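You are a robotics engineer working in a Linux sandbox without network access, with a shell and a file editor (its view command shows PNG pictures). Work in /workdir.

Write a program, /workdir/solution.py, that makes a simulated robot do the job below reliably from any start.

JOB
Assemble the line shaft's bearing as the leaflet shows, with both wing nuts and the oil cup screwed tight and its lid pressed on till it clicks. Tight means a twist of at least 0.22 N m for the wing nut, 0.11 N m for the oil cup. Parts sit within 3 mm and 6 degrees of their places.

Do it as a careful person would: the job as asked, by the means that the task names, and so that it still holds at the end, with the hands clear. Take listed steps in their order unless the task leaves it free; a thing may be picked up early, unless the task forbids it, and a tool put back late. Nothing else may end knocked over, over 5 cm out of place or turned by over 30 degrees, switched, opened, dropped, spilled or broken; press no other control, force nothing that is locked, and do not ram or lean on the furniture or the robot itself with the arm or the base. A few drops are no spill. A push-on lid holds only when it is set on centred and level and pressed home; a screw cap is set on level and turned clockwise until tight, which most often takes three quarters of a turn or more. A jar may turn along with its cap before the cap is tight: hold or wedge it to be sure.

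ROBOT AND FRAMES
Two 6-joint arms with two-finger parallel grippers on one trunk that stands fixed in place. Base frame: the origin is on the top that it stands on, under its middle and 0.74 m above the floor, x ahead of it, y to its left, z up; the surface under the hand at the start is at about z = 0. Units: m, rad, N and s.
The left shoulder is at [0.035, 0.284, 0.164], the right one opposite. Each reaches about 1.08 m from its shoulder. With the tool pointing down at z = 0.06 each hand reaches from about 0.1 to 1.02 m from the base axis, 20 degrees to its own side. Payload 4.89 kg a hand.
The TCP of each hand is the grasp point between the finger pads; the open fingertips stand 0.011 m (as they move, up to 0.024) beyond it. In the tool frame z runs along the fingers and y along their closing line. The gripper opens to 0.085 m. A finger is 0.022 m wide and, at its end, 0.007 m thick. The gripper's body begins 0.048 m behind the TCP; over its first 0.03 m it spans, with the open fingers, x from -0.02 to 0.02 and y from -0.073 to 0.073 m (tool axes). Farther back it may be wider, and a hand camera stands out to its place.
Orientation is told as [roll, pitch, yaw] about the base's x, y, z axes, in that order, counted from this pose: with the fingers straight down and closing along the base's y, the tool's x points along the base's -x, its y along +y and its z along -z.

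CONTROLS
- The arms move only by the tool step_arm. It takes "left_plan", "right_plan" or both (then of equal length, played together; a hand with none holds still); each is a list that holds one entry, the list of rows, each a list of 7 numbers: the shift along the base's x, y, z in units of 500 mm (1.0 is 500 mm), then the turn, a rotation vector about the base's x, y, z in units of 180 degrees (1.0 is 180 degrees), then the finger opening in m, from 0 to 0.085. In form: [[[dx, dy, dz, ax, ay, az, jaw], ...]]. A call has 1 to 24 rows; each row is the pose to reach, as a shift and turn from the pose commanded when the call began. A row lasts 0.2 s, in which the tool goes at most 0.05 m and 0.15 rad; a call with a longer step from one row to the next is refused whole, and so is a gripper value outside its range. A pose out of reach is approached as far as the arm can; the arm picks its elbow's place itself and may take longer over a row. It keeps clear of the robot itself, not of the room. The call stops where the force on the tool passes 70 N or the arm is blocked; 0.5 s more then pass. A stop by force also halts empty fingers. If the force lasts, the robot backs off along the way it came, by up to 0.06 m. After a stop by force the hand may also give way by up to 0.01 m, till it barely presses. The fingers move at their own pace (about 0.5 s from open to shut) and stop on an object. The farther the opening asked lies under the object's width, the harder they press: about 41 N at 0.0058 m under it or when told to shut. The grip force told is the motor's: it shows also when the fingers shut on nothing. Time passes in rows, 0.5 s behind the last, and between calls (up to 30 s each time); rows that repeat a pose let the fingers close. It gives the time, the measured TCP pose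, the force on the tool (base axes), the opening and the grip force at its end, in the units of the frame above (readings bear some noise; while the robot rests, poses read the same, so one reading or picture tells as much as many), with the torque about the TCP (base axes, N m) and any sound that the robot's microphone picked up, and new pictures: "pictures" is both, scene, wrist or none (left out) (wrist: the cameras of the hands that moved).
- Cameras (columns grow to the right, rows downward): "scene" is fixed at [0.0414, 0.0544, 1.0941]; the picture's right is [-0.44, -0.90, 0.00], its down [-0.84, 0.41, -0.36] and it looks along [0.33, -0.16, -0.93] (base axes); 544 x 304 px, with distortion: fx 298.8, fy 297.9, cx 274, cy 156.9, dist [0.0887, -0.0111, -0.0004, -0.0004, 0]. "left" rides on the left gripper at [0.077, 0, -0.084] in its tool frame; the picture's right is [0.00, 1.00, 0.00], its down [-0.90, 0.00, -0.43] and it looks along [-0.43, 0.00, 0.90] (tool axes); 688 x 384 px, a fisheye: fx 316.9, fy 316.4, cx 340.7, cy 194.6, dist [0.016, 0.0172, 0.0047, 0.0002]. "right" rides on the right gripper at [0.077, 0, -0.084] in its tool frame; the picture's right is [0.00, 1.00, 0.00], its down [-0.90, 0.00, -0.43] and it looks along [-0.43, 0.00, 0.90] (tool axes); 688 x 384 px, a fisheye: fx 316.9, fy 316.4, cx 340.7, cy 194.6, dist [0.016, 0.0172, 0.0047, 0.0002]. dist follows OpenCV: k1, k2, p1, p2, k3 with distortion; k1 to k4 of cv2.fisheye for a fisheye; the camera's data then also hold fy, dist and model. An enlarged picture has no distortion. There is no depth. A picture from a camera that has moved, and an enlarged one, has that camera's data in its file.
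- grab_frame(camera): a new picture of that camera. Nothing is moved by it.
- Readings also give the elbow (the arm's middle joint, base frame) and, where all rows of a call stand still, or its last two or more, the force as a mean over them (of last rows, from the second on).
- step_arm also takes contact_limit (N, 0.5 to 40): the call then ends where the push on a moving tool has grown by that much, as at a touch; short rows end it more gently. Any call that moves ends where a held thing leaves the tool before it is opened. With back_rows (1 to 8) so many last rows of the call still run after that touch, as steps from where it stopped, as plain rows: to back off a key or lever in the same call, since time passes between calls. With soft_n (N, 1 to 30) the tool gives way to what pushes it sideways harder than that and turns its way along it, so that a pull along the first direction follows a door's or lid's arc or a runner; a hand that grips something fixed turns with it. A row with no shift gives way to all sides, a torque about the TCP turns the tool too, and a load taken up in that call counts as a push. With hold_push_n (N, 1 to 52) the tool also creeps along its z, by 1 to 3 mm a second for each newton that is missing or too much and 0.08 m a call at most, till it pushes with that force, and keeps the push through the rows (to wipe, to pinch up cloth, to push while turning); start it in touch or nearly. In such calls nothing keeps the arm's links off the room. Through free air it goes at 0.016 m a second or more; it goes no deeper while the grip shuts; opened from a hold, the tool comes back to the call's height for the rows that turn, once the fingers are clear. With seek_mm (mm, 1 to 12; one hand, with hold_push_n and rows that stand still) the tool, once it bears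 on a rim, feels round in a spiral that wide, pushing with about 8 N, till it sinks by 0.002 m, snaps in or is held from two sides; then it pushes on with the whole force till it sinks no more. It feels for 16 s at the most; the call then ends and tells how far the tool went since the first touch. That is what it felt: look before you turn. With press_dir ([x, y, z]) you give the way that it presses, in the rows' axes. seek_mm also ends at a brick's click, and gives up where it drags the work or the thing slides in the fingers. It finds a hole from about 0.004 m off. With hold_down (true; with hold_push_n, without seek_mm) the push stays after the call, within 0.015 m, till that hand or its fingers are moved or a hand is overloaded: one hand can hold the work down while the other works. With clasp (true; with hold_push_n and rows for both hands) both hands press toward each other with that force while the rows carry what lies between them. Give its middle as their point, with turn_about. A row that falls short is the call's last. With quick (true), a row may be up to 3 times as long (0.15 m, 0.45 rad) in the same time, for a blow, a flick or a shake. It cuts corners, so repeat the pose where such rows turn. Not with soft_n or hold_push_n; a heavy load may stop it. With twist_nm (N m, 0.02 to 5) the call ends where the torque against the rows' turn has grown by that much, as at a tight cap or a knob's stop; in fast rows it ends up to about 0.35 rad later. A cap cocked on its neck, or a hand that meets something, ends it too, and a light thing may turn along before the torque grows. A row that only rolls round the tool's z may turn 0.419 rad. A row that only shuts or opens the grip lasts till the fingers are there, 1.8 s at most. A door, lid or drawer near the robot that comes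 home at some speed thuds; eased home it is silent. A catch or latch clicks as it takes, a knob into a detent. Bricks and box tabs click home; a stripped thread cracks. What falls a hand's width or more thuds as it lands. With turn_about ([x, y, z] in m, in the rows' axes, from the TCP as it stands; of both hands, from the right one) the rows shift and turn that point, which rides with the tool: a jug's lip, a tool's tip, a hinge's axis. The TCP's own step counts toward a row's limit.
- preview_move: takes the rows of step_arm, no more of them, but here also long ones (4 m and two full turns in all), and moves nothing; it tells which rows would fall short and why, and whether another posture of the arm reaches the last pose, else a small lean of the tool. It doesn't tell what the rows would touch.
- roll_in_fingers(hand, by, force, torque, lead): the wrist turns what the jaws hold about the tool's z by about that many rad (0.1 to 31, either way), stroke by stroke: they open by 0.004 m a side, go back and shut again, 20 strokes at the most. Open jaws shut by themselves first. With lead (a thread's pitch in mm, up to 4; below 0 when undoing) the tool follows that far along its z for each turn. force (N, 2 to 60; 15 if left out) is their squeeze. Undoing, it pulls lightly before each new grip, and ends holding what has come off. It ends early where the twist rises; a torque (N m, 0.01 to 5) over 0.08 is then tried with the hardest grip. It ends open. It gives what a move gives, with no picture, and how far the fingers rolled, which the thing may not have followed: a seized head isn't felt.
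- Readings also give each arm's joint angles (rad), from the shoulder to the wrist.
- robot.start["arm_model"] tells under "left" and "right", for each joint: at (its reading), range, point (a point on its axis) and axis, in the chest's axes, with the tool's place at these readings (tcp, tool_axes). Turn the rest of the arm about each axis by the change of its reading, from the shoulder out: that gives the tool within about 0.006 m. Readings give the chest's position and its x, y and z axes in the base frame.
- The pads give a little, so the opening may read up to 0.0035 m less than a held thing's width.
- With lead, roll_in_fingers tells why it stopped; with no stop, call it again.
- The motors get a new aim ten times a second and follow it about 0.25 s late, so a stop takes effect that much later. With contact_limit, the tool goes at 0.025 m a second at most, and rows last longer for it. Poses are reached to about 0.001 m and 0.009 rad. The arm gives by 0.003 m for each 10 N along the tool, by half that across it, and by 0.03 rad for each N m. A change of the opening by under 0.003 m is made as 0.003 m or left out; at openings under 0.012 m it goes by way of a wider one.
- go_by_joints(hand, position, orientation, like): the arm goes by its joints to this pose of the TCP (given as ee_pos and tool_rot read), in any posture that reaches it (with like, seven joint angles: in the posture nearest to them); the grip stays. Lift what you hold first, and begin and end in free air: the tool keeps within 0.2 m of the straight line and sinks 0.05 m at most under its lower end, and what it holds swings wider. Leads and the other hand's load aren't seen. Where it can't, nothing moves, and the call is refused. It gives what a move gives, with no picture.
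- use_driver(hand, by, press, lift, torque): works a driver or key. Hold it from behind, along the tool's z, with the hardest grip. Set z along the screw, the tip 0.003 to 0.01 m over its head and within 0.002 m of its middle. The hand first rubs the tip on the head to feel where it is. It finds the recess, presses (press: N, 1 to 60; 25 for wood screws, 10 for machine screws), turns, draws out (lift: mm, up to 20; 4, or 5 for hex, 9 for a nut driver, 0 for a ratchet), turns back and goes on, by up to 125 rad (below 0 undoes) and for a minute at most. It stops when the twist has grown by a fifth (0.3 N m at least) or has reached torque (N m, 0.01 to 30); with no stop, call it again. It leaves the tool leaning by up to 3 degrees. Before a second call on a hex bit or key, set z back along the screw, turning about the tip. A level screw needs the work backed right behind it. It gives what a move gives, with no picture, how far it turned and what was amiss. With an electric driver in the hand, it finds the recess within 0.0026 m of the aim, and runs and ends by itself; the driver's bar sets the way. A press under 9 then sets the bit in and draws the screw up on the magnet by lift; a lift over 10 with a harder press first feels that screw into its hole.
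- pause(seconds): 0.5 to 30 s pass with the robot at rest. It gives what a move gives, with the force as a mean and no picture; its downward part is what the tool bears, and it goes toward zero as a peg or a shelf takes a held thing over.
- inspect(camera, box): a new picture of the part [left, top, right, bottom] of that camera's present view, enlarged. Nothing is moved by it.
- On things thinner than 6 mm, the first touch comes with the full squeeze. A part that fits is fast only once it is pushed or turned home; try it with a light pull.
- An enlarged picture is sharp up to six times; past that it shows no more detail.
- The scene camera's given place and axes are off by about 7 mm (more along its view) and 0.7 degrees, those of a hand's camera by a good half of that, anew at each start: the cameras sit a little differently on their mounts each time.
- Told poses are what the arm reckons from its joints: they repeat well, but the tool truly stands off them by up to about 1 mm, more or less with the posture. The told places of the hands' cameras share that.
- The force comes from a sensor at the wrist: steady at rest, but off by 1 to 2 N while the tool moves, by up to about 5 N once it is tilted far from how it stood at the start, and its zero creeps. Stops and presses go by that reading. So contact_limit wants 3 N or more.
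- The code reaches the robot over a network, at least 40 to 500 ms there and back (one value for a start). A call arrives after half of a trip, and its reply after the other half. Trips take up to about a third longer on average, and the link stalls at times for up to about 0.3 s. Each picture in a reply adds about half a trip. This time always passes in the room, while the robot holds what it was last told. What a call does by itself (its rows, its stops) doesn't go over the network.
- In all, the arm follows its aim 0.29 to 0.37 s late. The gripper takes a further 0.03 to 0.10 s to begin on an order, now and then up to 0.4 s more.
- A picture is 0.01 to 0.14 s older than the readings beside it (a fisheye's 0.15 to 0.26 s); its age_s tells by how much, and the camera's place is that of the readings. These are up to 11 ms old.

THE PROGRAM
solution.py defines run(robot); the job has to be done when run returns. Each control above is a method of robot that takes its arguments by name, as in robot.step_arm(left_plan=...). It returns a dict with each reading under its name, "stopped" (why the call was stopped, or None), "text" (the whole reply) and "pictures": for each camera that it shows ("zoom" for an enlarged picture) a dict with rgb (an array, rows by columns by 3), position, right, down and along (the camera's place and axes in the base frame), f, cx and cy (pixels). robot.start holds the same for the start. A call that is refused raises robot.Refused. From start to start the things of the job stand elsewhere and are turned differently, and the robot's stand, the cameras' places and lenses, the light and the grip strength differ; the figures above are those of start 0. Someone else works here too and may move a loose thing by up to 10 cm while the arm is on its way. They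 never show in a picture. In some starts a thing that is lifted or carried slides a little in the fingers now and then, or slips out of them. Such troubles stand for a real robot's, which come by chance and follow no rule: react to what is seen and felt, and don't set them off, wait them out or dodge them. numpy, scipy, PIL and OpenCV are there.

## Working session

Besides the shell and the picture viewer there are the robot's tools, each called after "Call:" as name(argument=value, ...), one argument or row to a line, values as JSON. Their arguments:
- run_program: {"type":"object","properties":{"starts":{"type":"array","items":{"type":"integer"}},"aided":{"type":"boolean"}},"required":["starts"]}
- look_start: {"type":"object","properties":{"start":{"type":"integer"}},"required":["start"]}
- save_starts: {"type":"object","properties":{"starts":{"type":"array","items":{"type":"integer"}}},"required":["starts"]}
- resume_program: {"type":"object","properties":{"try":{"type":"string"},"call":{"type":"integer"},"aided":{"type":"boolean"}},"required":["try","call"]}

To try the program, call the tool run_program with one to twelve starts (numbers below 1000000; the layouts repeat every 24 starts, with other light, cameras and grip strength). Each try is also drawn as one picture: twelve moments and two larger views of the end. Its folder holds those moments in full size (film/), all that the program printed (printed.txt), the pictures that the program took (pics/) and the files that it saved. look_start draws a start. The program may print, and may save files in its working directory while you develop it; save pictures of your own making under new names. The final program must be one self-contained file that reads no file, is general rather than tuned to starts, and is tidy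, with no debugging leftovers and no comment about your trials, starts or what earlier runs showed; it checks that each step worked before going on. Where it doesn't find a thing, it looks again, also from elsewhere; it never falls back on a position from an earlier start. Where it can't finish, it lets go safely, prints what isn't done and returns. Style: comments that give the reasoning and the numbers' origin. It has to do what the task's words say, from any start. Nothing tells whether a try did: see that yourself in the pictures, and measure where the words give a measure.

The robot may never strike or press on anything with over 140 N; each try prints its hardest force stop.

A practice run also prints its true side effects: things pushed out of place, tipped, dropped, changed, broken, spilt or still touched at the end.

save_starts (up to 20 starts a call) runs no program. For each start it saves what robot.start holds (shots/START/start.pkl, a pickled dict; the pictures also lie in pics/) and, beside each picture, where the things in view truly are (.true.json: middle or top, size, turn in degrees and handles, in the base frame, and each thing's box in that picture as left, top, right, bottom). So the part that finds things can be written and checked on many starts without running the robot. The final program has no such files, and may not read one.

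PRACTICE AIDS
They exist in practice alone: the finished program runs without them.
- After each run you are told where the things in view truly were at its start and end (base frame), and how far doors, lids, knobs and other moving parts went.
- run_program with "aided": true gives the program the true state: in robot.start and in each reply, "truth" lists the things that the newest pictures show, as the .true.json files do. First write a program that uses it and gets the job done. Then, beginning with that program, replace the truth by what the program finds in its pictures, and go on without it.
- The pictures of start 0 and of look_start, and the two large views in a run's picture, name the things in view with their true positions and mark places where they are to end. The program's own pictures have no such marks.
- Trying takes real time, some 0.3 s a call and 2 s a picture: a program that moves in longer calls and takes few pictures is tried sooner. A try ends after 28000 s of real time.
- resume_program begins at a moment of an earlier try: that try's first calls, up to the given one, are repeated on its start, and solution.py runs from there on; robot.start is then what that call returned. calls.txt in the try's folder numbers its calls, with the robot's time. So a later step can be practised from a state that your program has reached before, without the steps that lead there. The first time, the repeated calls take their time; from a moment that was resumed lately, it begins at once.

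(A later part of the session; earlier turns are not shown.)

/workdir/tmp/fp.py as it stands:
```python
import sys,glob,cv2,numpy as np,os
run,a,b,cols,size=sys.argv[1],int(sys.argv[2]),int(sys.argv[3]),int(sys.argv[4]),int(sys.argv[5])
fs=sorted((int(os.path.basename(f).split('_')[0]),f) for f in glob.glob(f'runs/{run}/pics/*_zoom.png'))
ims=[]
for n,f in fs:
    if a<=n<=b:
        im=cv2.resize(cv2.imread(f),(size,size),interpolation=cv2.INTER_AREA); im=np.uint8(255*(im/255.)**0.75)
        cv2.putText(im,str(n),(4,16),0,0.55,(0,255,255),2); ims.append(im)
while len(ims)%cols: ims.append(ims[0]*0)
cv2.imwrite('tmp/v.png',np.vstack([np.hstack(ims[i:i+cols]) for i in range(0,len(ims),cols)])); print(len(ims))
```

```bash
cd /workdir; cat dev/p7_grasp.py
```

```text
# ----------------------------------------------------------- choosing a grasp

def stretch(a, b):
    """Points on a line in a part's x-z plane, in mm."""
    return np.linspace((a[0], 0, a[1]), (b[0], 0, b[1]), 9) * MM


def cross_patch(half, low, high):
    middle = (low + high) / 2
    return np.vstack([stretch((-half, middle), (half, middle)), stretch((0, low), (0, high))])


# Where the pads can take each part: the directions of closing (degrees round its z axis from
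# its y axis), the width there in mm, and the patch that should lie between the pads.
PINCHES = {
    'brass': [([0], 51.8, cross_patch(7, -23, -14)), ([90], 38, cross_patch(8, -7, -1))],
    'shaft': [([0], 25, stretch((0, -9), (0, 9)))],
    'spacer': [([0], 26, stretch((0, 1), (0, 11)))],
    'yoke': [(range(0, 180, 45), 27, stretch((0, 24), (0, 38))),
             ([0], 39.4, cross_patch(9, 10, 20))],
    'nut': [([0], 18.5, stretch((0, 3), (0, 11))), ([90], 43.8, stretch((0, 12.5), (0, 21)))],
    'cup': [(range(0, 60, 15), 29.8, stretch((0, 19), (0, 37)))],
    'lid': [([0], 14, stretch((0, 13), (0, 20))), ([0], 32, stretch((0, 6.5), (0, 8.5)))],
}
PAD_HALF = 0.011
PARTING = 0.07  # how far a hand stands back from a part in the other hand


class Grasps:
    """The ways to hold a kind of part. tools[twin, way, variant] is the tool's pose in the
    part's frame: a way is a pinch and a slant of the fingers, and its variants differ in
    where on the pads the part lies. 'axial' marks the first pinch, made along the part's axis."""

    def __init__(self, kind):
        shape, ways = shapes()[kind], []
        variants = np.meshgrid(np.arange(0, 12.1, 1.5) * MM, mm(0, -4, 4, -7, 7))
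        beyond, aside = (a.ravel() for a in variants)
        for n, (directions, width, patch) in enumerate(PINCHES[kind]):
            width, middle = width * MM, patch.mean(0)
            for direction, slant in itertools.product(np.radians(directions), circle(24)):
                facing = spin(direction * Z) @ shift(middle) @ spin(slant * Y) @ pose(DOWN)
                T = facing @ shift(np.c_[aside, 0 * aside, beyond - fingertip(width)])
                x, _, z = np.moveaxis(apply(inv(T) @ spin(direction * Z), patch), -1, 0)
                inside = np.minimum(fingertip(width) - z, PAD_HALF + MM - np.abs(x))
                cover = np.clip((inside - MM) / (3 * MM), 0, 1).mean(1)
                # Only the pads may touch the part, and only where they are meant to.
                links = gripper_distance(width, apply(inv(T), shape.skin), skip=4).min(1)
                shut, opened = (shape.distance(apply(T, pad_points(jaw, 7))).min(1)
                                for jaw in (width, width + 2 * RELEASE))
                good = (links > 2 * MM) & (shut > -1.1 * MM) & (opened > 1.5 * MM) & (cover > 0.35)
                cost = np.where(good, 2 * (1 - cover) + 30 * np.abs(aside) + 10 * beyond, np.inf)
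                if good.any():
                    ways.append((T, width, cost, (n == 0) & (slant == 0) & (aside == 0)))
        tools, self.width, self.cost, self.axial = map(np.array, zip(*ways))
        self.tools = shape.twins()[:, None, None] @ tools


grasps = functools.cache(Grasps)


@functools.cache
def pad_points(jaw, across=3):
    """Points on the ends of the two pads."""
    x, y, z = np.meshgrid(np.linspace(-PAD_HALF, PAD_HALF, across), [0, 0.007],
                          np.linspace(0, 0.02, across))
    one = np.c_[x.ravel(), y.ravel() + jaw / 2, fingertip(jaw) - z.ravel()]
    return np.vstack([one, one * (1, -1, 1)])


def hand_gap(tool, jaw, things):
    """The least distance of the hand from the table and the things."""
    least = distance_from(things, apply(tool, gripper_points(jaw)), 0.01).min()
    for thing in things:
        if thing.distance(tool[:3, 3]) < 0.15:
            least = min(least, gripper_distance(jaw, apply(inv(tool), thing.skin)).min())
    return least


def tightness(room):
    """The cost of passing so close to something. The arm's own error is about 1 mm."""
    return np.where(room > 0.4 * MM, np.maximum(0, 1 - room / (4 * MM)) ** 2, np.inf)


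def rate_roughly(arm, kind, T, things, spare):
    """The cost of every grasp on a part at this pose, by reach, slant and room for the pads."""
    table = grasps(kind)
    tools = T @ table.tools
    tilt = angle(tools[:, :, 0, :3, 2], -Z)
    cost = np.where((tilt < 1.25)[..., None], table.cost + 1.2 * tilt[..., None] ** 2, np.inf)
    q = arm.solve(tools[:, :, 0])
    with np.errstate(invalid='ignore'):
        body = np.nan_to_num(arm.self_clearance(arm.spheres(q)[1]), nan=-1)
    cost += np.where(body > -0.01, 40 * np.maximum(0, 0.025 - body), np.inf)[..., None]
    for width in set(table.width):
        k = np.isfinite(cost) & (table.width == width)[:, None]
        if k.any():
            points = np.vstack([pad_points(width), pad_points(width + 2 * spare)])
            cost[k] += tightness(distance_from(things, apply(tools[k], points), 0.005).min(1))
    return cost


def rate_closely(arm, tool, width, spare, things, part):
    """The cost of coming in along the fingers with so much spare opening a side, and shutting."""
    way = np.array([back(tool, by) for by in (0, 0.012, 0.025, STAND_OFF)])
    q = arm.solve(way)
    if np.isnan(q).any() or arm.shunned(q).any():
        return np.inf
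    body, links, _ = arm.clearances(q, things, arm.other.rest_q)
    if body.min() < -0.01 or links.min() < 0.008:
        return np.inf
    jaw, passed = min(WIDE, width + 2 * spare), things + [part] * bool(part)
    room = min(hand_gap(tool, width, things), *(hand_gap(T, jaw, passed) for T in way))
    return float(tightness(room)) + 40 * max(0, 0.025 - body.min())


Pick = collections.namedtuple('Pick', 'cost arm grasp width spare')


def best_ways(cost, count):
    """Indices of the cheapest grasps, one variant of each way."""
    variant, least = cost.argmin(-1), cost.min(-1)
    order = np.unravel_index(np.argsort(least, axis=None)[:count], least.shape)
    return [(t, w, variant[t, w]) for t, w in zip(*order) if np.isfinite(least[t, w])]


def shunning(tools, failed):
    """The cost of coming as a try did that failed."""
    return sum(1.5 * np.exp(-np.square(tools - tool)[..., :3, :3].sum((-1, -2)) / 0.3)
               for tool in failed)


def checked(arm, part, things, candidates):
    """Those of the candidates (cost, grasp, width) that the whole arm has room for, one by one."""
    for cost, grasp, width in candidates:
        extra, spare = min((rate_closely(arm, part.T @ grasp, width, spare, things, part), spare)
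                           for spare in SPARES)
        if np.isfinite(extra):
            yield Pick(cost + extra, arm, grasp, width, spare)


def picks(arm, part, things, failed, later):
    """The ways for an arm to pick a part up, roughly the best first; 'later' is what each will
    cost afterwards."""
    table = grasps(part.kind)
    cost = rate_roughly(arm, part.kind, part.T, things, SPARES[1]) + later
    cost += shunning(part.T @ table.tools, failed)
    return checked(arm, part, things, [(cost[k], table.tools[k], table.width[k[1]])
                                       for k in best_ways(cost, 150)])


def rough_picks(arm, part, things, failed):
    """Any pinches that will lift a part out of a tight spot, worked out from its shape: the
    pads must meet it at two opposite places that lie well within their faces."""
    points = apply(part.T, part.shape.points[::1 + len(part.shape.points) // 900]) - part.middle
    aside, deep = (a.reshape(-1, 1) * MM for a in np.meshgrid(range(-12, 13, 3), range(4, 24)))
    frames = frame(heading(circle(24))[:, None], downward((0, 0.25, 0.5), 8), part.middle)
    found = []
    for T in frames.reshape(-1, 4, 4):
        x, y, z = (points @ T[:3, :3]).T
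        tip = z.min() + deep
        within = np.minimum(PAD_HALF - np.abs(x - aside), tip - z)
        spots, reach, inset = [], [], []
        for side in (-y, y):
            out = np.where(within > 0, side, -1)
            touching = out > out.max(1, keepdims=True) - 0.4 * MM
            spots.append(touching @ np.c_[x, z] / touching.sum(1, keepdims=True))
            reach.append(out.max(1))
            inset.append(np.where(touching, within, 0).max(1))
        width, inset = np.round(sum(reach), 3), np.minimum(*inset)
        skew = np.linalg.norm(spots[0] - spots[1], axis=1) / np.maximum(width, MM)
        good = (inset > 1.5 * MM) & (skew < 0.3) & (width > 0.004) & (width < 0.07)
        cost = (4 * skew + 20 * np.abs(sum(spots)[:, 0]) + 2 * tightness(inset)
                + angle(T[:3, 2], -Z) ** 2)
        for k in np.flatnonzero(good)[np.argsort(cost[good])]:
            across = (reach[1][k] - reach[0][k]) / 2
            tool = T @ shift([aside[k, 0], across, tip[k, 0] - fingertip(width[k])])
            pads = np.vstack([pad_points(width[k]), pad_points(width[k] + 2 * SPARES[1])])
            extra = tightness(distance_from(things, apply(tool, pads), 0.005).min())
            if np.isfinite(extra):
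                extra += shunning(tool, failed)
                found.append((cost[k] + extra, inv(part.T) @ tool, width[k]))
                break
    possible = checked(arm, part, things, sorted(found, key=first)[:100])
    return sorted(itertools.islice(possible, 5), key=first)


def hands_apart(giver, taker):
    """The least gap between two hands on one part, while one comes in and the other leaves."""
    least = np.inf
    for a, b in ((giver, taker), (taker, giver)):
        points = np.vstack([gripper_points(a.width + 2 * SPARES[1]) - by * Z for by in (0, 0.02)]
                           + [gripper_points(a.width)])
        points = apply(inv(b.grasp) @ a.grasp, points[::2])
        least = min(least, gripper_distance(b.width, points).min())
    return least


def meeting(giver, taker, part, things):
    """The cost of the best pose in the air for a part to change hands in, and that pose. It is
    kept low, near and over a free spot, in case the part falls."""
    line = unit(giver.grasp[:3, 2] - taker.grasp[:3, 2])
    own = frame(taker.grasp[:3, 0] + 0.1 * taker.grasp[:3, 1], line, part.shape.middle)
    towards = -np.sign(giver.arm.base[1])
    lines = unit([(x, towards, z) for x in (-0.6, 0, 0.6) for z in (-0.4, 0, 0.4)])
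    places = lattice((0.28, 0.36, 0.44), (-0.2, -0.1, 0, 0.1, 0.2), (0.14, 0.19, 0.26))
    rotations = frame(X, lines)[:, None] @ spin(circle(12)[:, None] * Z) @ inv(own)
    poses = (shift(places)[:, None, None] @ rotations).reshape(-1, 4, 4)
    q = [pick.arm.solve(back(poses @ pick.grasp, by))
         for pick in (giver, taker) for by in (0, PARTING)]
    valid = ~np.isnan(q).any((0, 2))
    poses, q = poses[valid], np.array(q)[:, valid]
    middles = apply(poses, part.shape.middle)
    cost = (4 * middles[:, 2] + np.linalg.norm(middles - part.middle, axis=1)
            + 0.5 * (distance_from(things, middles * (1, 1, 0) + 0.04 * Z) < 0.03)
            + sum(0.5 * (a[:, 4] - np.pi / 2) ** 2 + 0.05 * np.abs(a[:, 5]) for a in q[::2]))
    order = np.argsort(cost)[:900]
    for batch in np.array_split(order, len(order) // 30 + 1):
        good = np.ones(len(batch), bool)
        for arm, postures in zip((giver.arm, giver.arm, taker.arm, taker.arm), q[:, batch]):
            if good.any():
                body, links, hand = arm.clearances(postures[good], things, arm.other.rest_q)
                good[good] = (body > 0.02) & (links > 0.035) & (hand > 0.035)
        a, b = giver.arm.spheres(q[0, batch])[1], taker.arm.spheres(q[2, batch])[1]
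        apart = np.linalg.norm(a[:, :, None] - b[:, None], axis=-1) - Arm.RADII[:, None] - Arm.RADII
        apart[:, 36:, 36:] = np.inf  # the hands themselves are checked by their boxes
        for k in batch[good & (apart.min((1, 2)) > 0.04)]:
            return cost[k], poses[k]
    return np.inf, None
```

```bash
cd /workdir; ls runs/037_start206/pics | grep zoom.png | cut -d_ -f1 | sort -n | tr '\n' ' '; python tmp/fp.py 037_start206 345 470 9 190
```

```text
007 011 015 021 025 029 033 038 042 046 052 055 059 063 068 072 076 089 090 094 095 098 099 110 113 117 120 124 129 143 146 154 155 158 159 169 172 175 179 182 185 197 198 202 203 211 215 218 221 224 228 240 241 244 245 254 257 260 263 267 270 282 283 286 287 295 299 304 307 310 314 326 327 330 331 341 344 347 351 354 357 370 373 376 379 394 397 400 403 419 422 425 429 432 435 438 442 445 448 452 455 458 461 465 468 473 487 488 493 494 507 508 511 512 659 662 667 670 673 677 692 695 698 702 715 716 721 722 736 737 740 741 891 894 898 901 905 908 922 923 928 929 943 944 947 948 1036 1039 1044 1047 1050 1053 1066 1067 1070 1071 1087 1090 36
```

View /workdir/tmp/v.png

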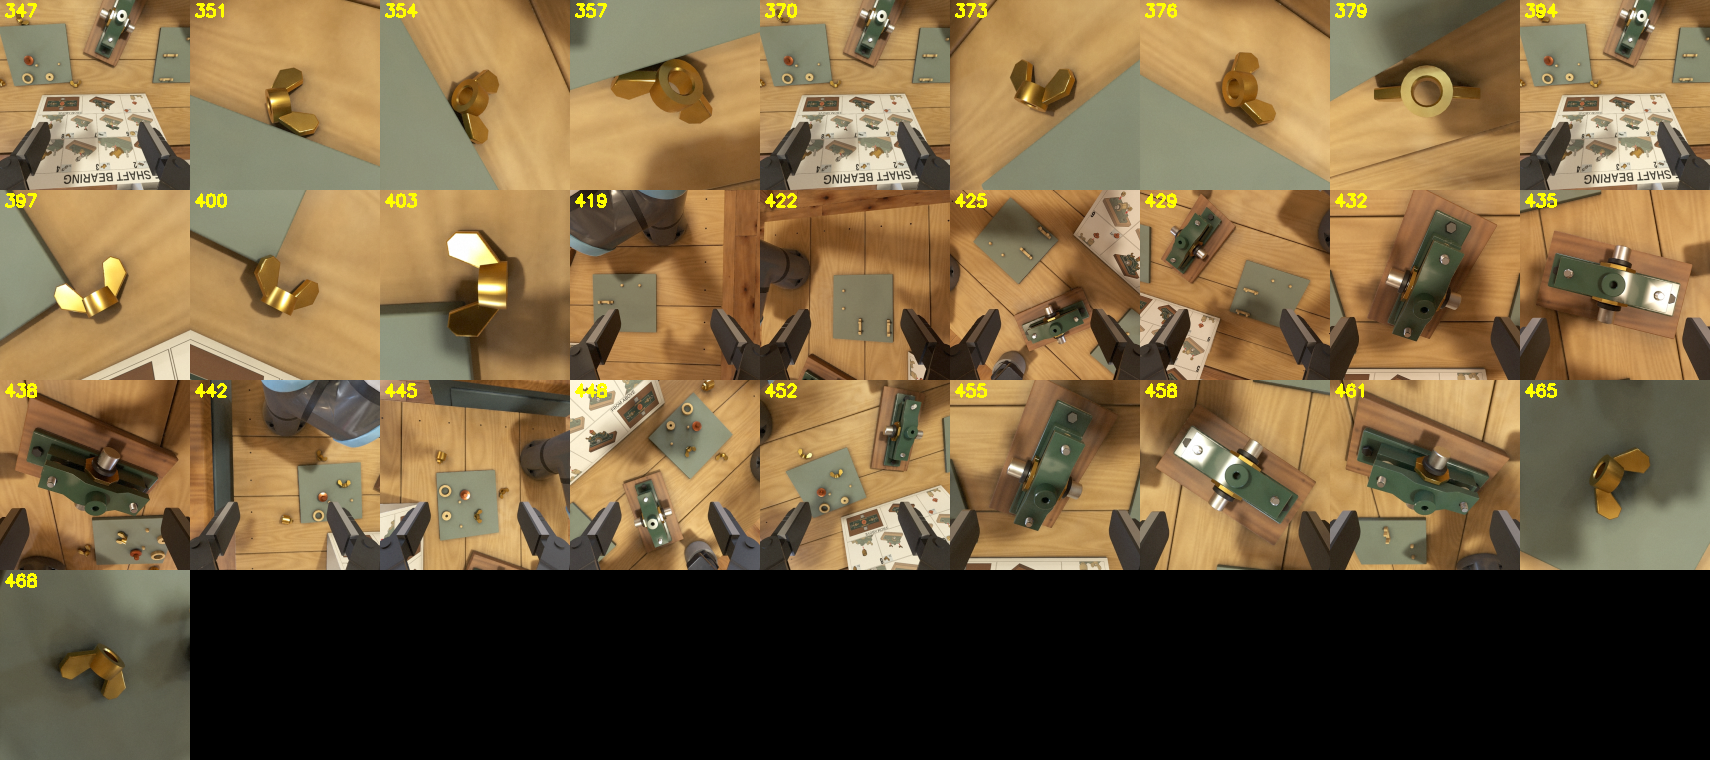

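```bash
cd /workdir; sed -n 355,378p runs/037_start206/calls.txt | tr '\n' ';'; echo; ls runs/037_start205/pics | grep zoom.png | cut -d_ -f1 | sort -n | tr '\n' ' '; python tmp/fp.py 037_start205 215 470 10 170
```

```text
355 722.8 s step_arm;356 724.4 s pause;357 724.5 s inspect;358 726.2 s step_arm;359 727.6 s step_arm;360 728.8 s step_arm;361 731.4 s step_arm;362 732.8 s step_arm;363 733.9 s pause;364 736.3 s step_arm;365 738.6 s step_arm;366 741.8 s step_arm;367 743.2 s step_arm;368 745.2 s step_arm;369 748.6 s step_arm;370 750.2 s step_arm;371 751.8 s pause;372 751.9 s inspect;373 755.4 s step_arm;374 757.0 s pause;375 757.1 s inspect;376 759.6 s step_arm;377 761.2 s pause;378 761.5 s inspect;
007 011 015 021 025 029 033 038 042 046 052 056 060 064 069 073 078 094 096 099 100 110 113 117 120 123 127 139 143 150 151 154 155 165 169 172 175 178 183 196 200 203 206 210 214 227 228 231 232 242 245 249 252 255 258 270 273 276 280 283 287 300 301 304 306 314 317 321 324 327 330 333 336 340 343 346 349 353 357 360 363 366 369 372 377 380 383 386 391 394 397 400 403 406 411 414 417 420 424 427 430 435 438 441 444 449 452 455 459 462 476 477 480 481 489 492 498 501 504 507 519 520 523 524 534 537 541 544 547 551 566 569 572 575 589 590 595 596 610 611 614 615 767 770 775 778 781 785 797 798 803 804 819 820 823 824 977 980 984 987 990 993 1005 1006 1012 1013 1026 1027 1030 1031 1115 1118 1122 1125 1128 1132 1144 1145 1148 1149 1165 1168 70
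```

View /workdir/tmp/v.png

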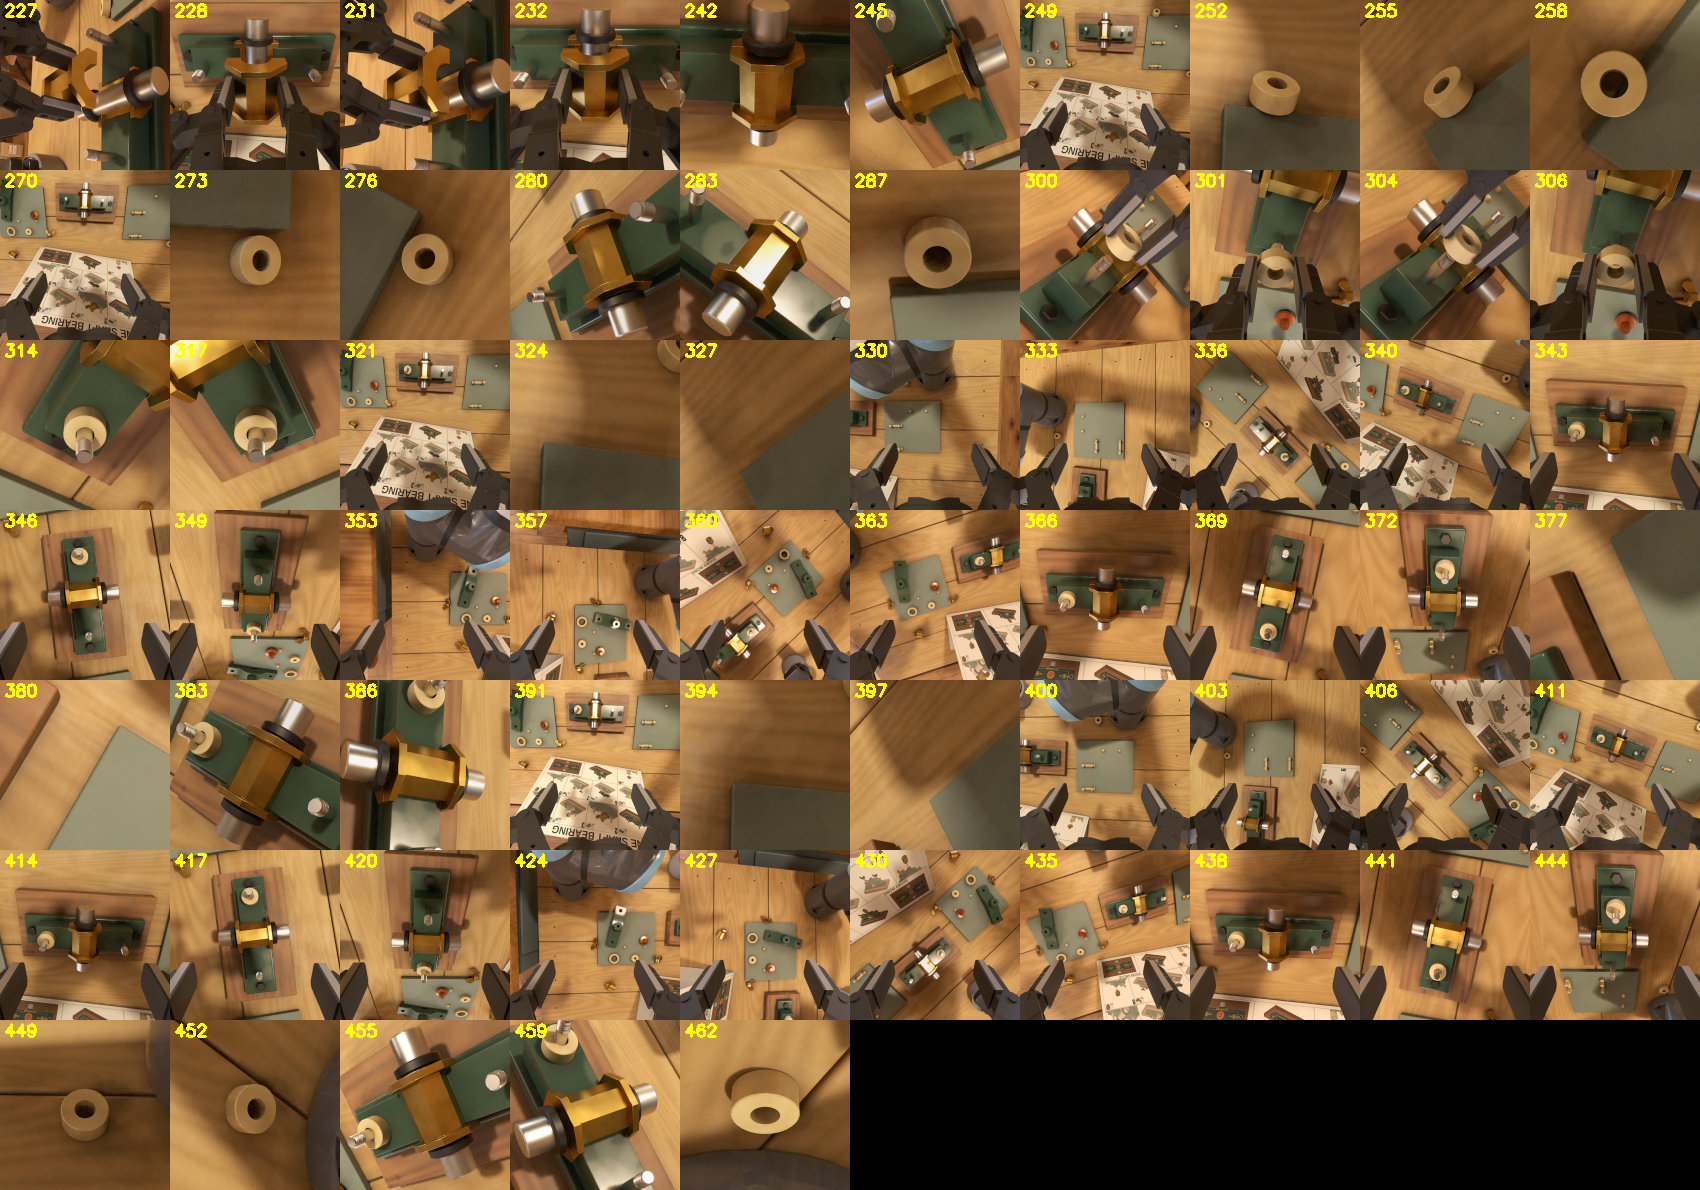

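```bash
cd /workdir; grep -B16 "RETEST second" runs/036_start163/log.txt | head -1 >/dev/null; n=$(grep -n "RETEST second" runs/036_start163/log.txt | cut -d: -f1); sed -n $((n-24)),$((n-9))p runs/036_start163/log.txt | cut -c1-175; echo; for s in 149 153; do grep -B14 "#    tighten" runs/036_start$s/log.txt | grep step_arm | cut -c1-130 | head -16; echo; done
```

```text
775 t1528.6 step_arm right_plan=3 | [0.236  0.0667 0.1218] F[-0.1  0.1  0.1] M[-0.02 -0.01  0.04] w0.0243 g0.0
776 t1530.0 step_arm right_plan=3 | [0.2361 0.0667 0.1218] F[ 0.  -0.1 -0.2] M[ 0.   -0.02  0.03] w0.0243 g0.2
777 t1531.3 step_arm right_plan=3 | [0.236  0.0668 0.1218] F[-0.8 -0.3  0. ] M[ 0.06 -0.03  0.04] w0.0243 g0.3
778 t1532.7 step_arm right_plan=3 | [0.2358 0.0669 0.1218] F[-1.6  0.7  0. ] M[-0.04 -0.05  0.06] w0.0243 g0.7
779 t1534.1 step_arm right_plan=3 | [0.2355 0.0671 0.1218] F[-0.7  0.5  0.2] M[0.01 0.04 0.05] w0.0243 g0.1
780 t1535.5 step_arm right_plan=3 | [0.2352 0.0671 0.122 ] F[-1.1  0.4  0.5] M[0.05 0.03 0.07] w0.0243 g1.1
781 t1536.9 step_arm right_plan=3 | [0.235  0.0672 0.1219] F[-3.3  1.3  0.2] M[0.04 0.07 0.1 ] w0.0243 g0.8
782 t1538.2 step_arm right_plan=3 | [0.2349 0.0673 0.122 ] F[-3.8  1.4  0.4] M[0.08 0.1  0.1 ] w0.0243 g1.3
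783 t1540.8 step_arm right_plan=3 | [0.2355 0.0674 0.122 ] F[-0.8 -0.1  0.2] M[-0.04 -0.11  0.02] w0.027 g0.1
784 t1543.0 step_arm right_plan=3 | [0.2353 0.0671 0.1216] F[-2.2  1.1  1. ] M[0.09 0.07 0.08] w0.0281 g1.0
785 t1544.4 step_arm right_plan=3 | [0.2352 0.0673 0.1216] F[-2.9  1.4  0.8] M[0.04 0.06 0.09] w0.0281 g0.7
786 t1545.8 step_arm right_plan=3 | [0.2349 0.0674 0.1215] F[-3.4  1.3  0.6] M[0.11 0.12 0.14] w0.0285 g1.4
787 t1547.2 step_arm right_plan=3 | [0.2348 0.0673 0.1215] F[-3.4  1.2  0.3] M[0.1  0.07 0.27] w0.0289 g2.7
788 t1548.6 step_arm right_plan=3 | [0.2349 0.0671 0.1213] F[-3.8  0.7  0.5] M[0.09 0.02 0.39] w0.0296 g5.2
789 t1550.0 step_arm right_plan=3 | [0.236  0.067  0.1214] F[-0.1 -0.7  0.3] M[ 0.09 -0.02  0.03] w0.0277 g0.1
790 t1551.0 step_arm right_plan=1 | [0.236  0.0671 0.1459] F[ 0.2 -0.2 -0.1] M[0.01 0.02 0.01] w0.0277 g0.0

465 t875.6 step_arm left_plan=4 | [ 0.1992 -0.0706  0.1206] F[-0.1 -0.6  0.4] M[ 0.09 -0.02  0.37] w0.0227 g7.0
467 t878.1 step_arm left_plan=4 | [ 0.1992 -0.0706  0.1206] F[ 0.1 -0.2 -0.2] M[0.02 0.   0.41] w0.0231 g7.7
469 t880.6 step_arm left_plan=4 | [ 0.1992 -0.0706  0.1206] F[ 0.2  0.4 -0.2] M[-0.14  0.1   0.4 ] w0.0231 g8.2
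471 t883.1 step_arm left_plan=4 | [ 0.1992 -0.0705  0.1206] F[ 0.3 -0.6 -0.4] M[0.06 0.02 0.43] w0.0231 g8.9
473 t885.7 step_arm left_plan=4 | [ 0.1992 -0.0705  0.1206] F[ 0.1 -0.2  0. ] M[-0.05  0.07  0.47] w0.0234 g9.2
475 t888.2 step_arm left_plan=4 | [ 0.1993 -0.0705  0.1205] F[0.3 0.1 0.1] M[-0.03  0.07  0.49] w0.0234 g10.5
477 t890.7 step_arm left_plan=4 | [ 0.1995 -0.0704  0.1209] F[ 0.4 -0.3 -0.3] M[0.09 0.   0.54] w0.0241 g9.9
722 t1307.5 step_arm left_plan=4 | [ 0.3184 -0.0671  0.1204] F[-0.9 -0.4 -0.5] M[ 0.04 -0.16  0.01] w0.0259 g0.1 ['stopped in row 
723 t1309.0 step_arm left_plan=4 | [ 0.3181 -0.0665  0.12  ] F[-2.7  2.4  0. ] M[ 0.14 -0.1   0.05] w0.0231 g2.5
724 t1310.4 step_arm left_plan=4 | [ 0.3178 -0.0665  0.1199] F[-3.4  2.6  0.4] M[ 0.14 -0.13  0.07] w0.0234 g2.3
725 t1311.9 step_arm left_plan=4 | [ 0.3176 -0.0666  0.12  ] F[-3.1  2.1  0.3] M[ 0.14 -0.1   0.15] w0.0245 g4.2
726 t1313.4 step_arm left_plan=4 | [ 0.3176 -0.0667  0.1199] F[-5.7  0.2  0.1] M[ 0.2  -0.13  0.27] w0.0252 g5.5
727 t1315.6 step_arm left_plan=4 | [ 0.3174 -0.0667  0.1199] F[-5.9 -0.7 -0.6] M[ 0.17 -0.16  0.83] w0.0234 g28.5
729 t1319.3 step_arm left_plan=4 | [ 0.318  -0.0658  0.1203] F[-6.2 10.3  1.2] M[ 0.04 -0.17  0.12] w0.0255 g3.2
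730 t1321.1 step_arm left_plan=4 | [ 0.3178 -0.0661  0.12  ] F[-2.2  0.4 -1.1] M[ 0.06 -0.14  0.  ] w0.0245 g0.0 ['stopped in row 
731 t1323.2 step_arm left_plan=4 | [ 0.3175 -0.0663  0.1201] F[-0.9 -0.4 -0.9] M[ 0.05 -0.14 -0.01] w0.0262 g0.0

584 t1200.8 step_arm left_plan=4 | [0.2356 0.048  0.1209] F[-0.2 -0.1 -0.3] M[ 0.   -0.02  0.04] w0.0244 g0.1
585 t1202.3 step_arm left_plan=4 | [0.2356 0.048  0.1209] F[0.2 0.3 0.2] M[-0.06  0.02  0.05] w0.0244 g0.4
586 t1203.8 step_arm left_plan=4 | [0.2356 0.048  0.1209] F[-0.1  0.4  0. ] M[-0.07  0.    0.12] w0.0252 g1.7
587 t1206.0 step_arm left_plan=4 | [0.2356 0.0481 0.121 ] F[-0.6  0.4  0.2] M[-0.07 -0.07  0.07] w0.0249 g1.2
588 t1208.1 step_arm left_plan=4 | [0.2357 0.0482 0.121 ] F[-0.5 -0.1 -0.2] M[ 0.   -0.05  0.04] w0.0241 g0.1
589 t1209.7 step_arm left_plan=4 | [0.2357 0.0482 0.121 ] F[-0.6  0.4 -0.2] M[-0.08 -0.07  0.05] w0.0241 g0.1
590 t1211.2 step_arm left_plan=4 | [0.2357 0.0482 0.121 ] F[-0.6 -0.1  0.2] M[ 0.   -0.07  0.04] w0.0241 g0.1
591 t1212.8 step_arm left_plan=4 | [0.2357 0.0481 0.121 ] F[-0.3 -0.6 -0.1] M[ 0.01 -0.09  0.06] w0.0244 g0.6
592 t1214.3 step_arm left_plan=4 | [0.2357 0.0482 0.1209] F[-0.2  0.1 -0.4] M[-0.06 -0.02  0.14] w0.0252 g2.3
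593 t1216.5 step_arm left_plan=4 | [0.2358 0.0482 0.1209] F[ 0.2 -0.3 -0.9] M[-0.11 -0.04  0.07] w0.0235 g0.1
594 t1218.1 step_arm left_plan=4 | [0.236  0.0481 0.1211] F[ 0.2 -0.1  0.2] M[ 0.   -0.08  0.11] w0.0244 g1.7
595 t1219.6 step_arm left_plan=4 | [0.2358 0.048  0.121 ] F[-0.6  0.   0.4] M[-0.06 -0.12  0.21] w0.0252 g3.8
596 t1221.2 step_arm left_plan=4 | [0.2359 0.048  0.1211] F[ 0.  -0.1  0.1] M[-0.1  -0.04  0.61] w0.0252 g18.0
835 t1669.0 step_arm left_plan=4 | [0.356  0.0457 0.121 ] F[ 0.2 -1.3  0. ] M[ 0.14 -0.01  0.47] w0.0235 g9.2
837 t1671.7 step_arm left_plan=4 | [0.3561 0.0457 0.1209] F[ 0.3 -0.6  0.5] M[0.12 0.03 0.52] w0.0235 g9.8
839 t1674.4 step_arm left_plan=4 | [0.3561 0.0458 0.1209] F[ 0.3 -0.6 -0.1] M[0.03 0.06 0.55] w0.0241 g10.7
```

```bash
cd /workdir; awk '$1>=700 && $1<=760 || /^#    tighten/' runs/036_start149/log.txt | grep -v "^[0-9]* inspect" | cut -c1-235 | sed 's/| \[ 0.33.*//' | sed -n 1,70p
```

```text
#    tighten 0.45
700 t1276.8 step_arm left_plan=7 contact_limit=5 | [ 0.3183 -0.0668  0.1207] F[-1.  -0.2 -0.2] M[ 0.03 -0.16  0.  ] w0.0245 g0.0
701 t1280.4 step_arm left_plan=24 twist_nm=0.15 | [ 0.3181 -0.0667  0.1204] F[-0.9  0.2 -0.2] M[ 0.06 -0.06  0.08] w0.0213 g3.3 ['stopped in row 15 (left hand): the torque grew by the amount asked; the commanded pose is now the measure
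702 t1281.9 step_arm left_plan=4 | [ 0.3181 -0.0667  0.1204] F[-1.  -0.8 -0.6] M[ 0.08 -0.12  0.19] w0.022 g3.8
703 t1283.0 pause seconds=0.5 | [ 0.3181 -0.0667  0.1204] F[-0.9 -0.6 -0.3] M[ 0.09 -0.12  0.17] w0.0217 g4.3 | [ 0.3298 -0.4997  0.3305] F[ 0.2  0.6 -1. ] M[-0.08  0.05  0.03] w0.0847 g0.0
704 t1284.4 step_arm left_plan=4 | [ 0.3181 -0.0667  0.1204] F[-1.  -0.1 -0.4] M[ 0.05 -0.16  0.24] w0.022 g4.8
705 t1285.5 pause seconds=0.5 | [ 0.3181 -0.0667  0.1204] F[-0.6 -0.1 -0.2] M[ 0.04 -0.1   0.2 ] w0.022 g5.4 | [ 0.3298 -0.4997  0.3305] F[ 0.4  0.7 -0.9] M[-0.11  0.07  0.04] w0.0847 g0.1
706 t1287.0 step_arm left_plan=4 | [ 0.318  -0.0667  0.1204] F[-0.7  0.7 -0.4] M[-0.11 -0.04  0.29] w0.0224 g6.1
707 t1288.0 pause seconds=0.5 | [ 0.318  -0.0666  0.1204] F[-0.6 -0.3 -0.9] M[ 0.09 -0.09  0.23] w0.0224 g6.2 | [ 0.3298 -0.4997  0.3305] F[ 0.4  0.6 -0.9] M[-0.08  0.09  0.04] w0.0847 g0.0
708 t1289.5 step_arm left_plan=4 | [ 0.318  -0.0666  0.1204] F[-0.6 -0.6 -0.3] M[ 0.13 -0.12  0.31] w0.0224 g6.2
709 t1290.5 pause seconds=0.5 | [ 0.318  -0.0666  0.1204] F[-0.9 -0.2 -0.4] M[ 0.   -0.06  0.24] w0.0224 g6.0 | [ 0.3298 -0.4997  0.3305] F[ 0.2  0.7 -1. ] M[-0.09  0.05  0.05] w0.0847 g0.0
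710 t1292.0 step_arm left_plan=4 | [ 0.3179 -0.0666  0.1204] F[-1.2  0.3  0.5] M[-0.11 -0.12  0.36] w0.0227 g6.8
711 t1293.0 pause seconds=0.5 | [ 0.3179 -0.0666  0.1204] F[-1.3 -0.4  0.3] M[ 0.13 -0.22  0.29] w0.0227 g7.3 | [ 0.3298 -0.4997  0.3305] F[ 0.4  0.6 -1.1] M[-0.08  0.09  0.04] w0.0847 g0.1
712 t1294.5 step_arm left_plan=4 | [ 0.3179 -0.0666  0.1203] F[-1.4 -0.2  0.6] M[ 0.05 -0.19  0.39] w0.0227 g7.2
713 t1295.6 pause seconds=0.5 | [ 0.3179 -0.0666  0.1203] F[-1.2 -0.7  0.1] M[ 0.13 -0.2   0.32] w0.0227 g7.7 | [ 0.3298 -0.4997  0.3305] F[ 0.1  0.5 -0.9] M[-0.08  0.04  0.04] w0.0847 g0.1
714 t1297.0 step_arm left_plan=4 | [ 0.3179 -0.0665  0.1203] F[-1.2 -0.8 -0.3] M[ 0.18 -0.19  0.4 ] w0.0231 g7.8
715 t1298.1 pause seconds=0.5 | [ 0.3179 -0.0665  0.1203] F[-1.1 -0.7 -0.4] M[ 0.07 -0.17  0.33] w0.0231 g7.8 | [ 0.3298 -0.4997  0.3305] F[ 0.5  0.6 -1. ] M[-0.09  0.1   0.03] w0.0847 g0.0
716 t1299.6 step_arm left_plan=4 | [ 0.3179 -0.0665  0.1203] F[-1.3 -0.6 -0.3] M[ 0.13 -0.21  0.44] w0.0231 g8.3
717 t1300.6 pause seconds=0.5 | [ 0.3178 -0.0665  0.1203] F[-1.2 -0.7 -0.1] M[ 0.02 -0.15  0.35] w0.0231 g8.7 | [ 0.3298 -0.4997  0.3305] F[ 0.4  0.6 -1.1] M[-0.08  0.09  0.03] w0.0847 g0.0
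718 t1302.1 step_arm left_plan=4 | [ 0.3178 -0.0666  0.1203] F[-2.8  2.5  0.8] M[ 0.04 -0.11  0.44] w0.0234 g9.5
719 t1303.1 pause seconds=0.5 | [ 0.3178 -0.0666  0.1203] F[-2.7  2.4  0.8] M[ 0.03 -0.12  0.37] w0.0234 g10.4 | [ 0.3298 -0.4997  0.3305] F[ 0.4  0.5 -1.1] M[-0.07  0.09  0.04] w0.0847 g0.0
720 t1304.6 step_arm left_plan=4 | [ 0.3177 -0.0668  0.1204] F[-1.8 -0.6  0. ] M[ 0.07 -0.21  0.46] w0.0234 g9.6
721 t1305.7 pause seconds=0.5 | [ 0.3177 -0.0668  0.1204] F[-1.5 -0.2 -0.2] M[ 0.01 -0.15  0.38] w0.0234 g9.9 | [ 0.3298 -0.4997  0.3305] F[ 0.4  0.6 -1. ] M[-0.08  0.09  0.04] w0.0847 g0.1
722 t1307.5 step_arm left_plan=4 | [ 0.3184 -0.0671  0.1204] F[-0.9 -0.4 -0.5] M[ 0.04 -0.16  0.01] w0.0259 g0.1 ['stopped in row 4 (left hand): the held thing left the tool; the commanded pose is now the measured one']
723 t1309.0 step_arm left_plan=4 | [ 0.3181 -0.0665  0.12  ] F[-2.7  2.4  0. ] M[ 0.14 -0.1   0.05] w0.0231 g2.5
724 t1310.4 step_arm left_plan=4 | [ 0.3178 -0.0665  0.1199] F[-3.4  2.6  0.4] M[ 0.14 -0.13  0.07] w0.0234 g2.3
725 t1311.9 step_arm left_plan=4 | [ 0.3176 -0.0666  0.12  ] F[-3.1  2.1  0.3] M[ 0.14 -0.1   0.15] w0.0245 g4.2
726 t1313.4 step_arm left_plan=4 | [ 0.3176 -0.0667  0.1199] F[-5.7  0.2  0.1] M[ 0.2  -0.13  0.27] w0.0252 g5.5
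727 t1315.6 step_arm left_plan=4 | [ 0.3174 -0.0667  0.1199] F[-5.9 -0.7 -0.6] M[ 0.17 -0.16  0.83] w0.0234 g28.5
728 t1316.7 pause seconds=0.5 | [ 0.3181 -0.0659  0.1205] F[-2.9  2.7 -0.2] M[ 0.16 -0.1   0.1 ] w0.0248 g4.0 | [ 0.3298 -0.4997  0.3305] F[ 0.3  0.6 -1. ] M[-0.1   0.07  0.04] w0.0847 g0.0
729 t1319.3 step_arm left_plan=4 | [ 0.318  -0.0658  0.1203] F[-6.2 10.3  1.2] M[ 0.04 -0.17  0.12] w0.0255 g3.2
730 t1321.1 step_arm left_plan=4 | [ 0.3178 -0.0661  0.12  ] F[-2.2  0.4 -1.1] M[ 0.06 -0.14  0.  ] w0.0245 g0.0 ['stopped in row 4 (left hand): the held thing left the tool; the commanded pose is now the measured one']
731 t1323.2 step_arm left_plan=4 | [ 0.3175 -0.0663  0.1201] F[-0.9 -0.4 -0.9] M[ 0.05 -0.14 -0.01] w0.0262 g0.0
732 t1324.7 step_arm left_plan=4 | [ 0.3175 -0.0663  0.1201] F[-1.1 -1.3 -1.1] M[-0.02 -0.03  0.59] w0.0255 g19.6
733 t1325.8 pause seconds=0.5 | [ 0.3182 -0.066   0.1201] F[-0.9 -0.2 -0.7] M[ 0.05 -0.17 -0.02] w0.0336 g0.0 | [ 0.3298 -0.4997  0.3305] F[ 0.3  0.6 -1.1] M[-0.1   0.07  0.04] w0.0847 g0.0
734 t1327.2 step_arm left_plan=4 | [ 0.318  -0.0658  0.1201] F[-2.  -0.6 -0.7] M[ 0.22 -0.34  0.7 ] w0.0259 g20.2
735 t1328.3 pause seconds=0.5 | [ 0.318  -0.0658  0.1201] F[-1.8 -0.3 -0.6] M[ 0.13 -0.26  0.71] w0.0259 g19.4 | [ 0.3298 -0.4997  0.3305] F[ 0.2  0.7 -1. ] M[-0.11  0.05  0.04] w0.0847 g0.0
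#    tighten 0.71
736 t1329.5 step_arm left_plan=3 | [ 0.3177 -0.066   0.1201] F[-1.3 -0.2 -0.7] M[ 0.03 -0.21  0.  ] w0.0241 g0.1 ['stopped in row 3 (left hand): the held thing left the tool; the commanded pose is now the measured one']
737 t1330.4 step_arm left_plan=1 | [ 0.3173 -0.0663  0.1444] F[-1.1 -0.4 -1.3] M[ 0.07 -0.18 -0.01] w0.0241 g0.0
738 t1332.1 step_arm left_plan=5 | [ 0.3038 -0.0625  0.2327] F[ 0.  -0.8 -1.5] M[ 0.15 -0.09  0.03] w0.0851 g0.1
739 t1333.7 pause seconds=1.0 | [ 0.3034 -0.0624  0.2328] F[ 0.3 -0.8 -1.4] M[ 0.14 -0.04  0.03] w0.0851 g0.0 | [ 0.3298 -0.4997  0.3305] F[ 0.3  0.6 -0.8] M[-0.08  0.07  0.03] w0.0847 g0.1
741 t1336.5 step_arm left_plan=10 | [ 0.3112 -0.0491  0.2321] F[ 0.5 -0.5 -1. ] M[0.04 0.03 0.  ] w0.0851 g0.0
742 t1338.1 pause seconds=1.0 | [ 0.3112 -0.0491  0.2321] F[ 0.6 -0.5 -0.9] M[0.03 0.03 0.  ] w0.0851 g0.0 | [ 0.3298 -0.4997  0.3305] F[ 0.2  0.5 -1.2] M[-0.08  0.05  0.03] w0.0847 g0.2
744 t1344.8 step_arm left_plan=17 | [0.3298 0.5    0.3298] F[-0.5 -0.1 -0.9] M[ 0.04 -0.11 -0.01] w0.0851 g0.1
745 t1350.4 step_arm right_plan=24 | [ 0.3185 -0.0627  0.1596] F[ 0.2  0.3 -0.7] M[-0.07  0.03  0.04] w0.0241 g0.0
746 t1352.4 step_arm right_plan=7 | [ 0.3185 -0.0628  0.1446] F[ 0.1  0.3 -0.9] M[-0.05  0.03  0.06] w0.0241 g0.1
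747 t1353.3 step_arm right_plan=1 | [ 0.3185 -0.0628  0.1447] F[ 0.   0.2 -0.8] M[-0.04  0.01  0.06] w0.0241 g0.2
748 t1354.4 step_arm right_plan=2 | [ 0.3185 -0.0628  0.1447] F[ 0.2  0.3 -0.6] M[-0.06  0.05  0.06] w0.0241 g0.1
749 t1356.4 step_arm right_plan=7 contact_limit=5 | [ 0.3184 -0.0629  0.1206] F[ 0.3  0.5 -0.6] M[-0.08  0.05  0.06] w0.0241 g0.0
750 t1357.5 pause seconds=0.5 | [0.33   0.4999 0.3298] F[-0.2 -0.3 -0.9] M[ 0.05 -0.06 -0.01] w0.0851 g0.1 | [ 0.3185 -0.0629  0.1208] F[ 0.2  0.4 -0.6] M[-0.06  0.05  0.05] w0.0241 g0.0
751 t1358.8 step_arm right_plan=3 | [ 0.3184 -0.0629  0.1207] F[ 0.2  0.5 -0.7] M[-0.08  0.05  0.06] w0.0241 g0.1
752 t1360.0 step_arm right_plan=3 | [ 0.3184 -0.0629  0.1206] F[ 0.4  0.7 -0.6] M[-0.1   0.07  0.05] w0.0241 g0.1
753 t1361.3 step_arm right_plan=3 | [ 0.3184 -0.0629  0.1206] F[ 0.2  0.5 -0.4] M[-0.08  0.04  0.05] w0.0241 g0.1
754 t1362.6 step_arm right_plan=3 | [ 0.3183 -0.0629  0.1205] F[ 0.3  0.2 -0.5] M[-0.06  0.04  0.06] w0.0241 g0.0
755 t1363.8 step_arm right_plan=3 | [ 0.3183 -0.0629  0.1205] F[ 0.   0.4 -0.7] M[-0.06  0.03  0.04] w0.0241 g0.1
756 t1365.1 step_arm right_plan=3 | [ 0.3183 -0.0628  0.1204] F[ 0.   0.6 -0.4] M[-0.09  0.01  0.06] w0.0241 g0.0
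757 t1366.3 step_arm right_plan=3 | [ 0.3183 -0.0628  0.1203] F[-0.1  0.4 -0.4] M[-0.07  0.    0.04] w0.0241 g0.0
758 t1367.6 step_arm right_plan=3 | [ 0.3184 -0.0628  0.1215] F[ 0.1  0.3 -0.8] M[-0.07  0.02  0.05] w0.0241 g0.1
759 t1368.9 step_arm right_plan=3 | [ 0.3183 -0.0628  0.1215] F[ 0.2  0.5 -0.8] M[-0.07  0.04  0.05] w0.0241 g0.1
760 t1370.2 step_arm right_plan=3 | [ 0.3183 -0.0628  0.1214] F[ 0.   0.3 -0.9] M[-0.05  0.    0.07] w0.0241 g0.0
#    tighten 0.48
```

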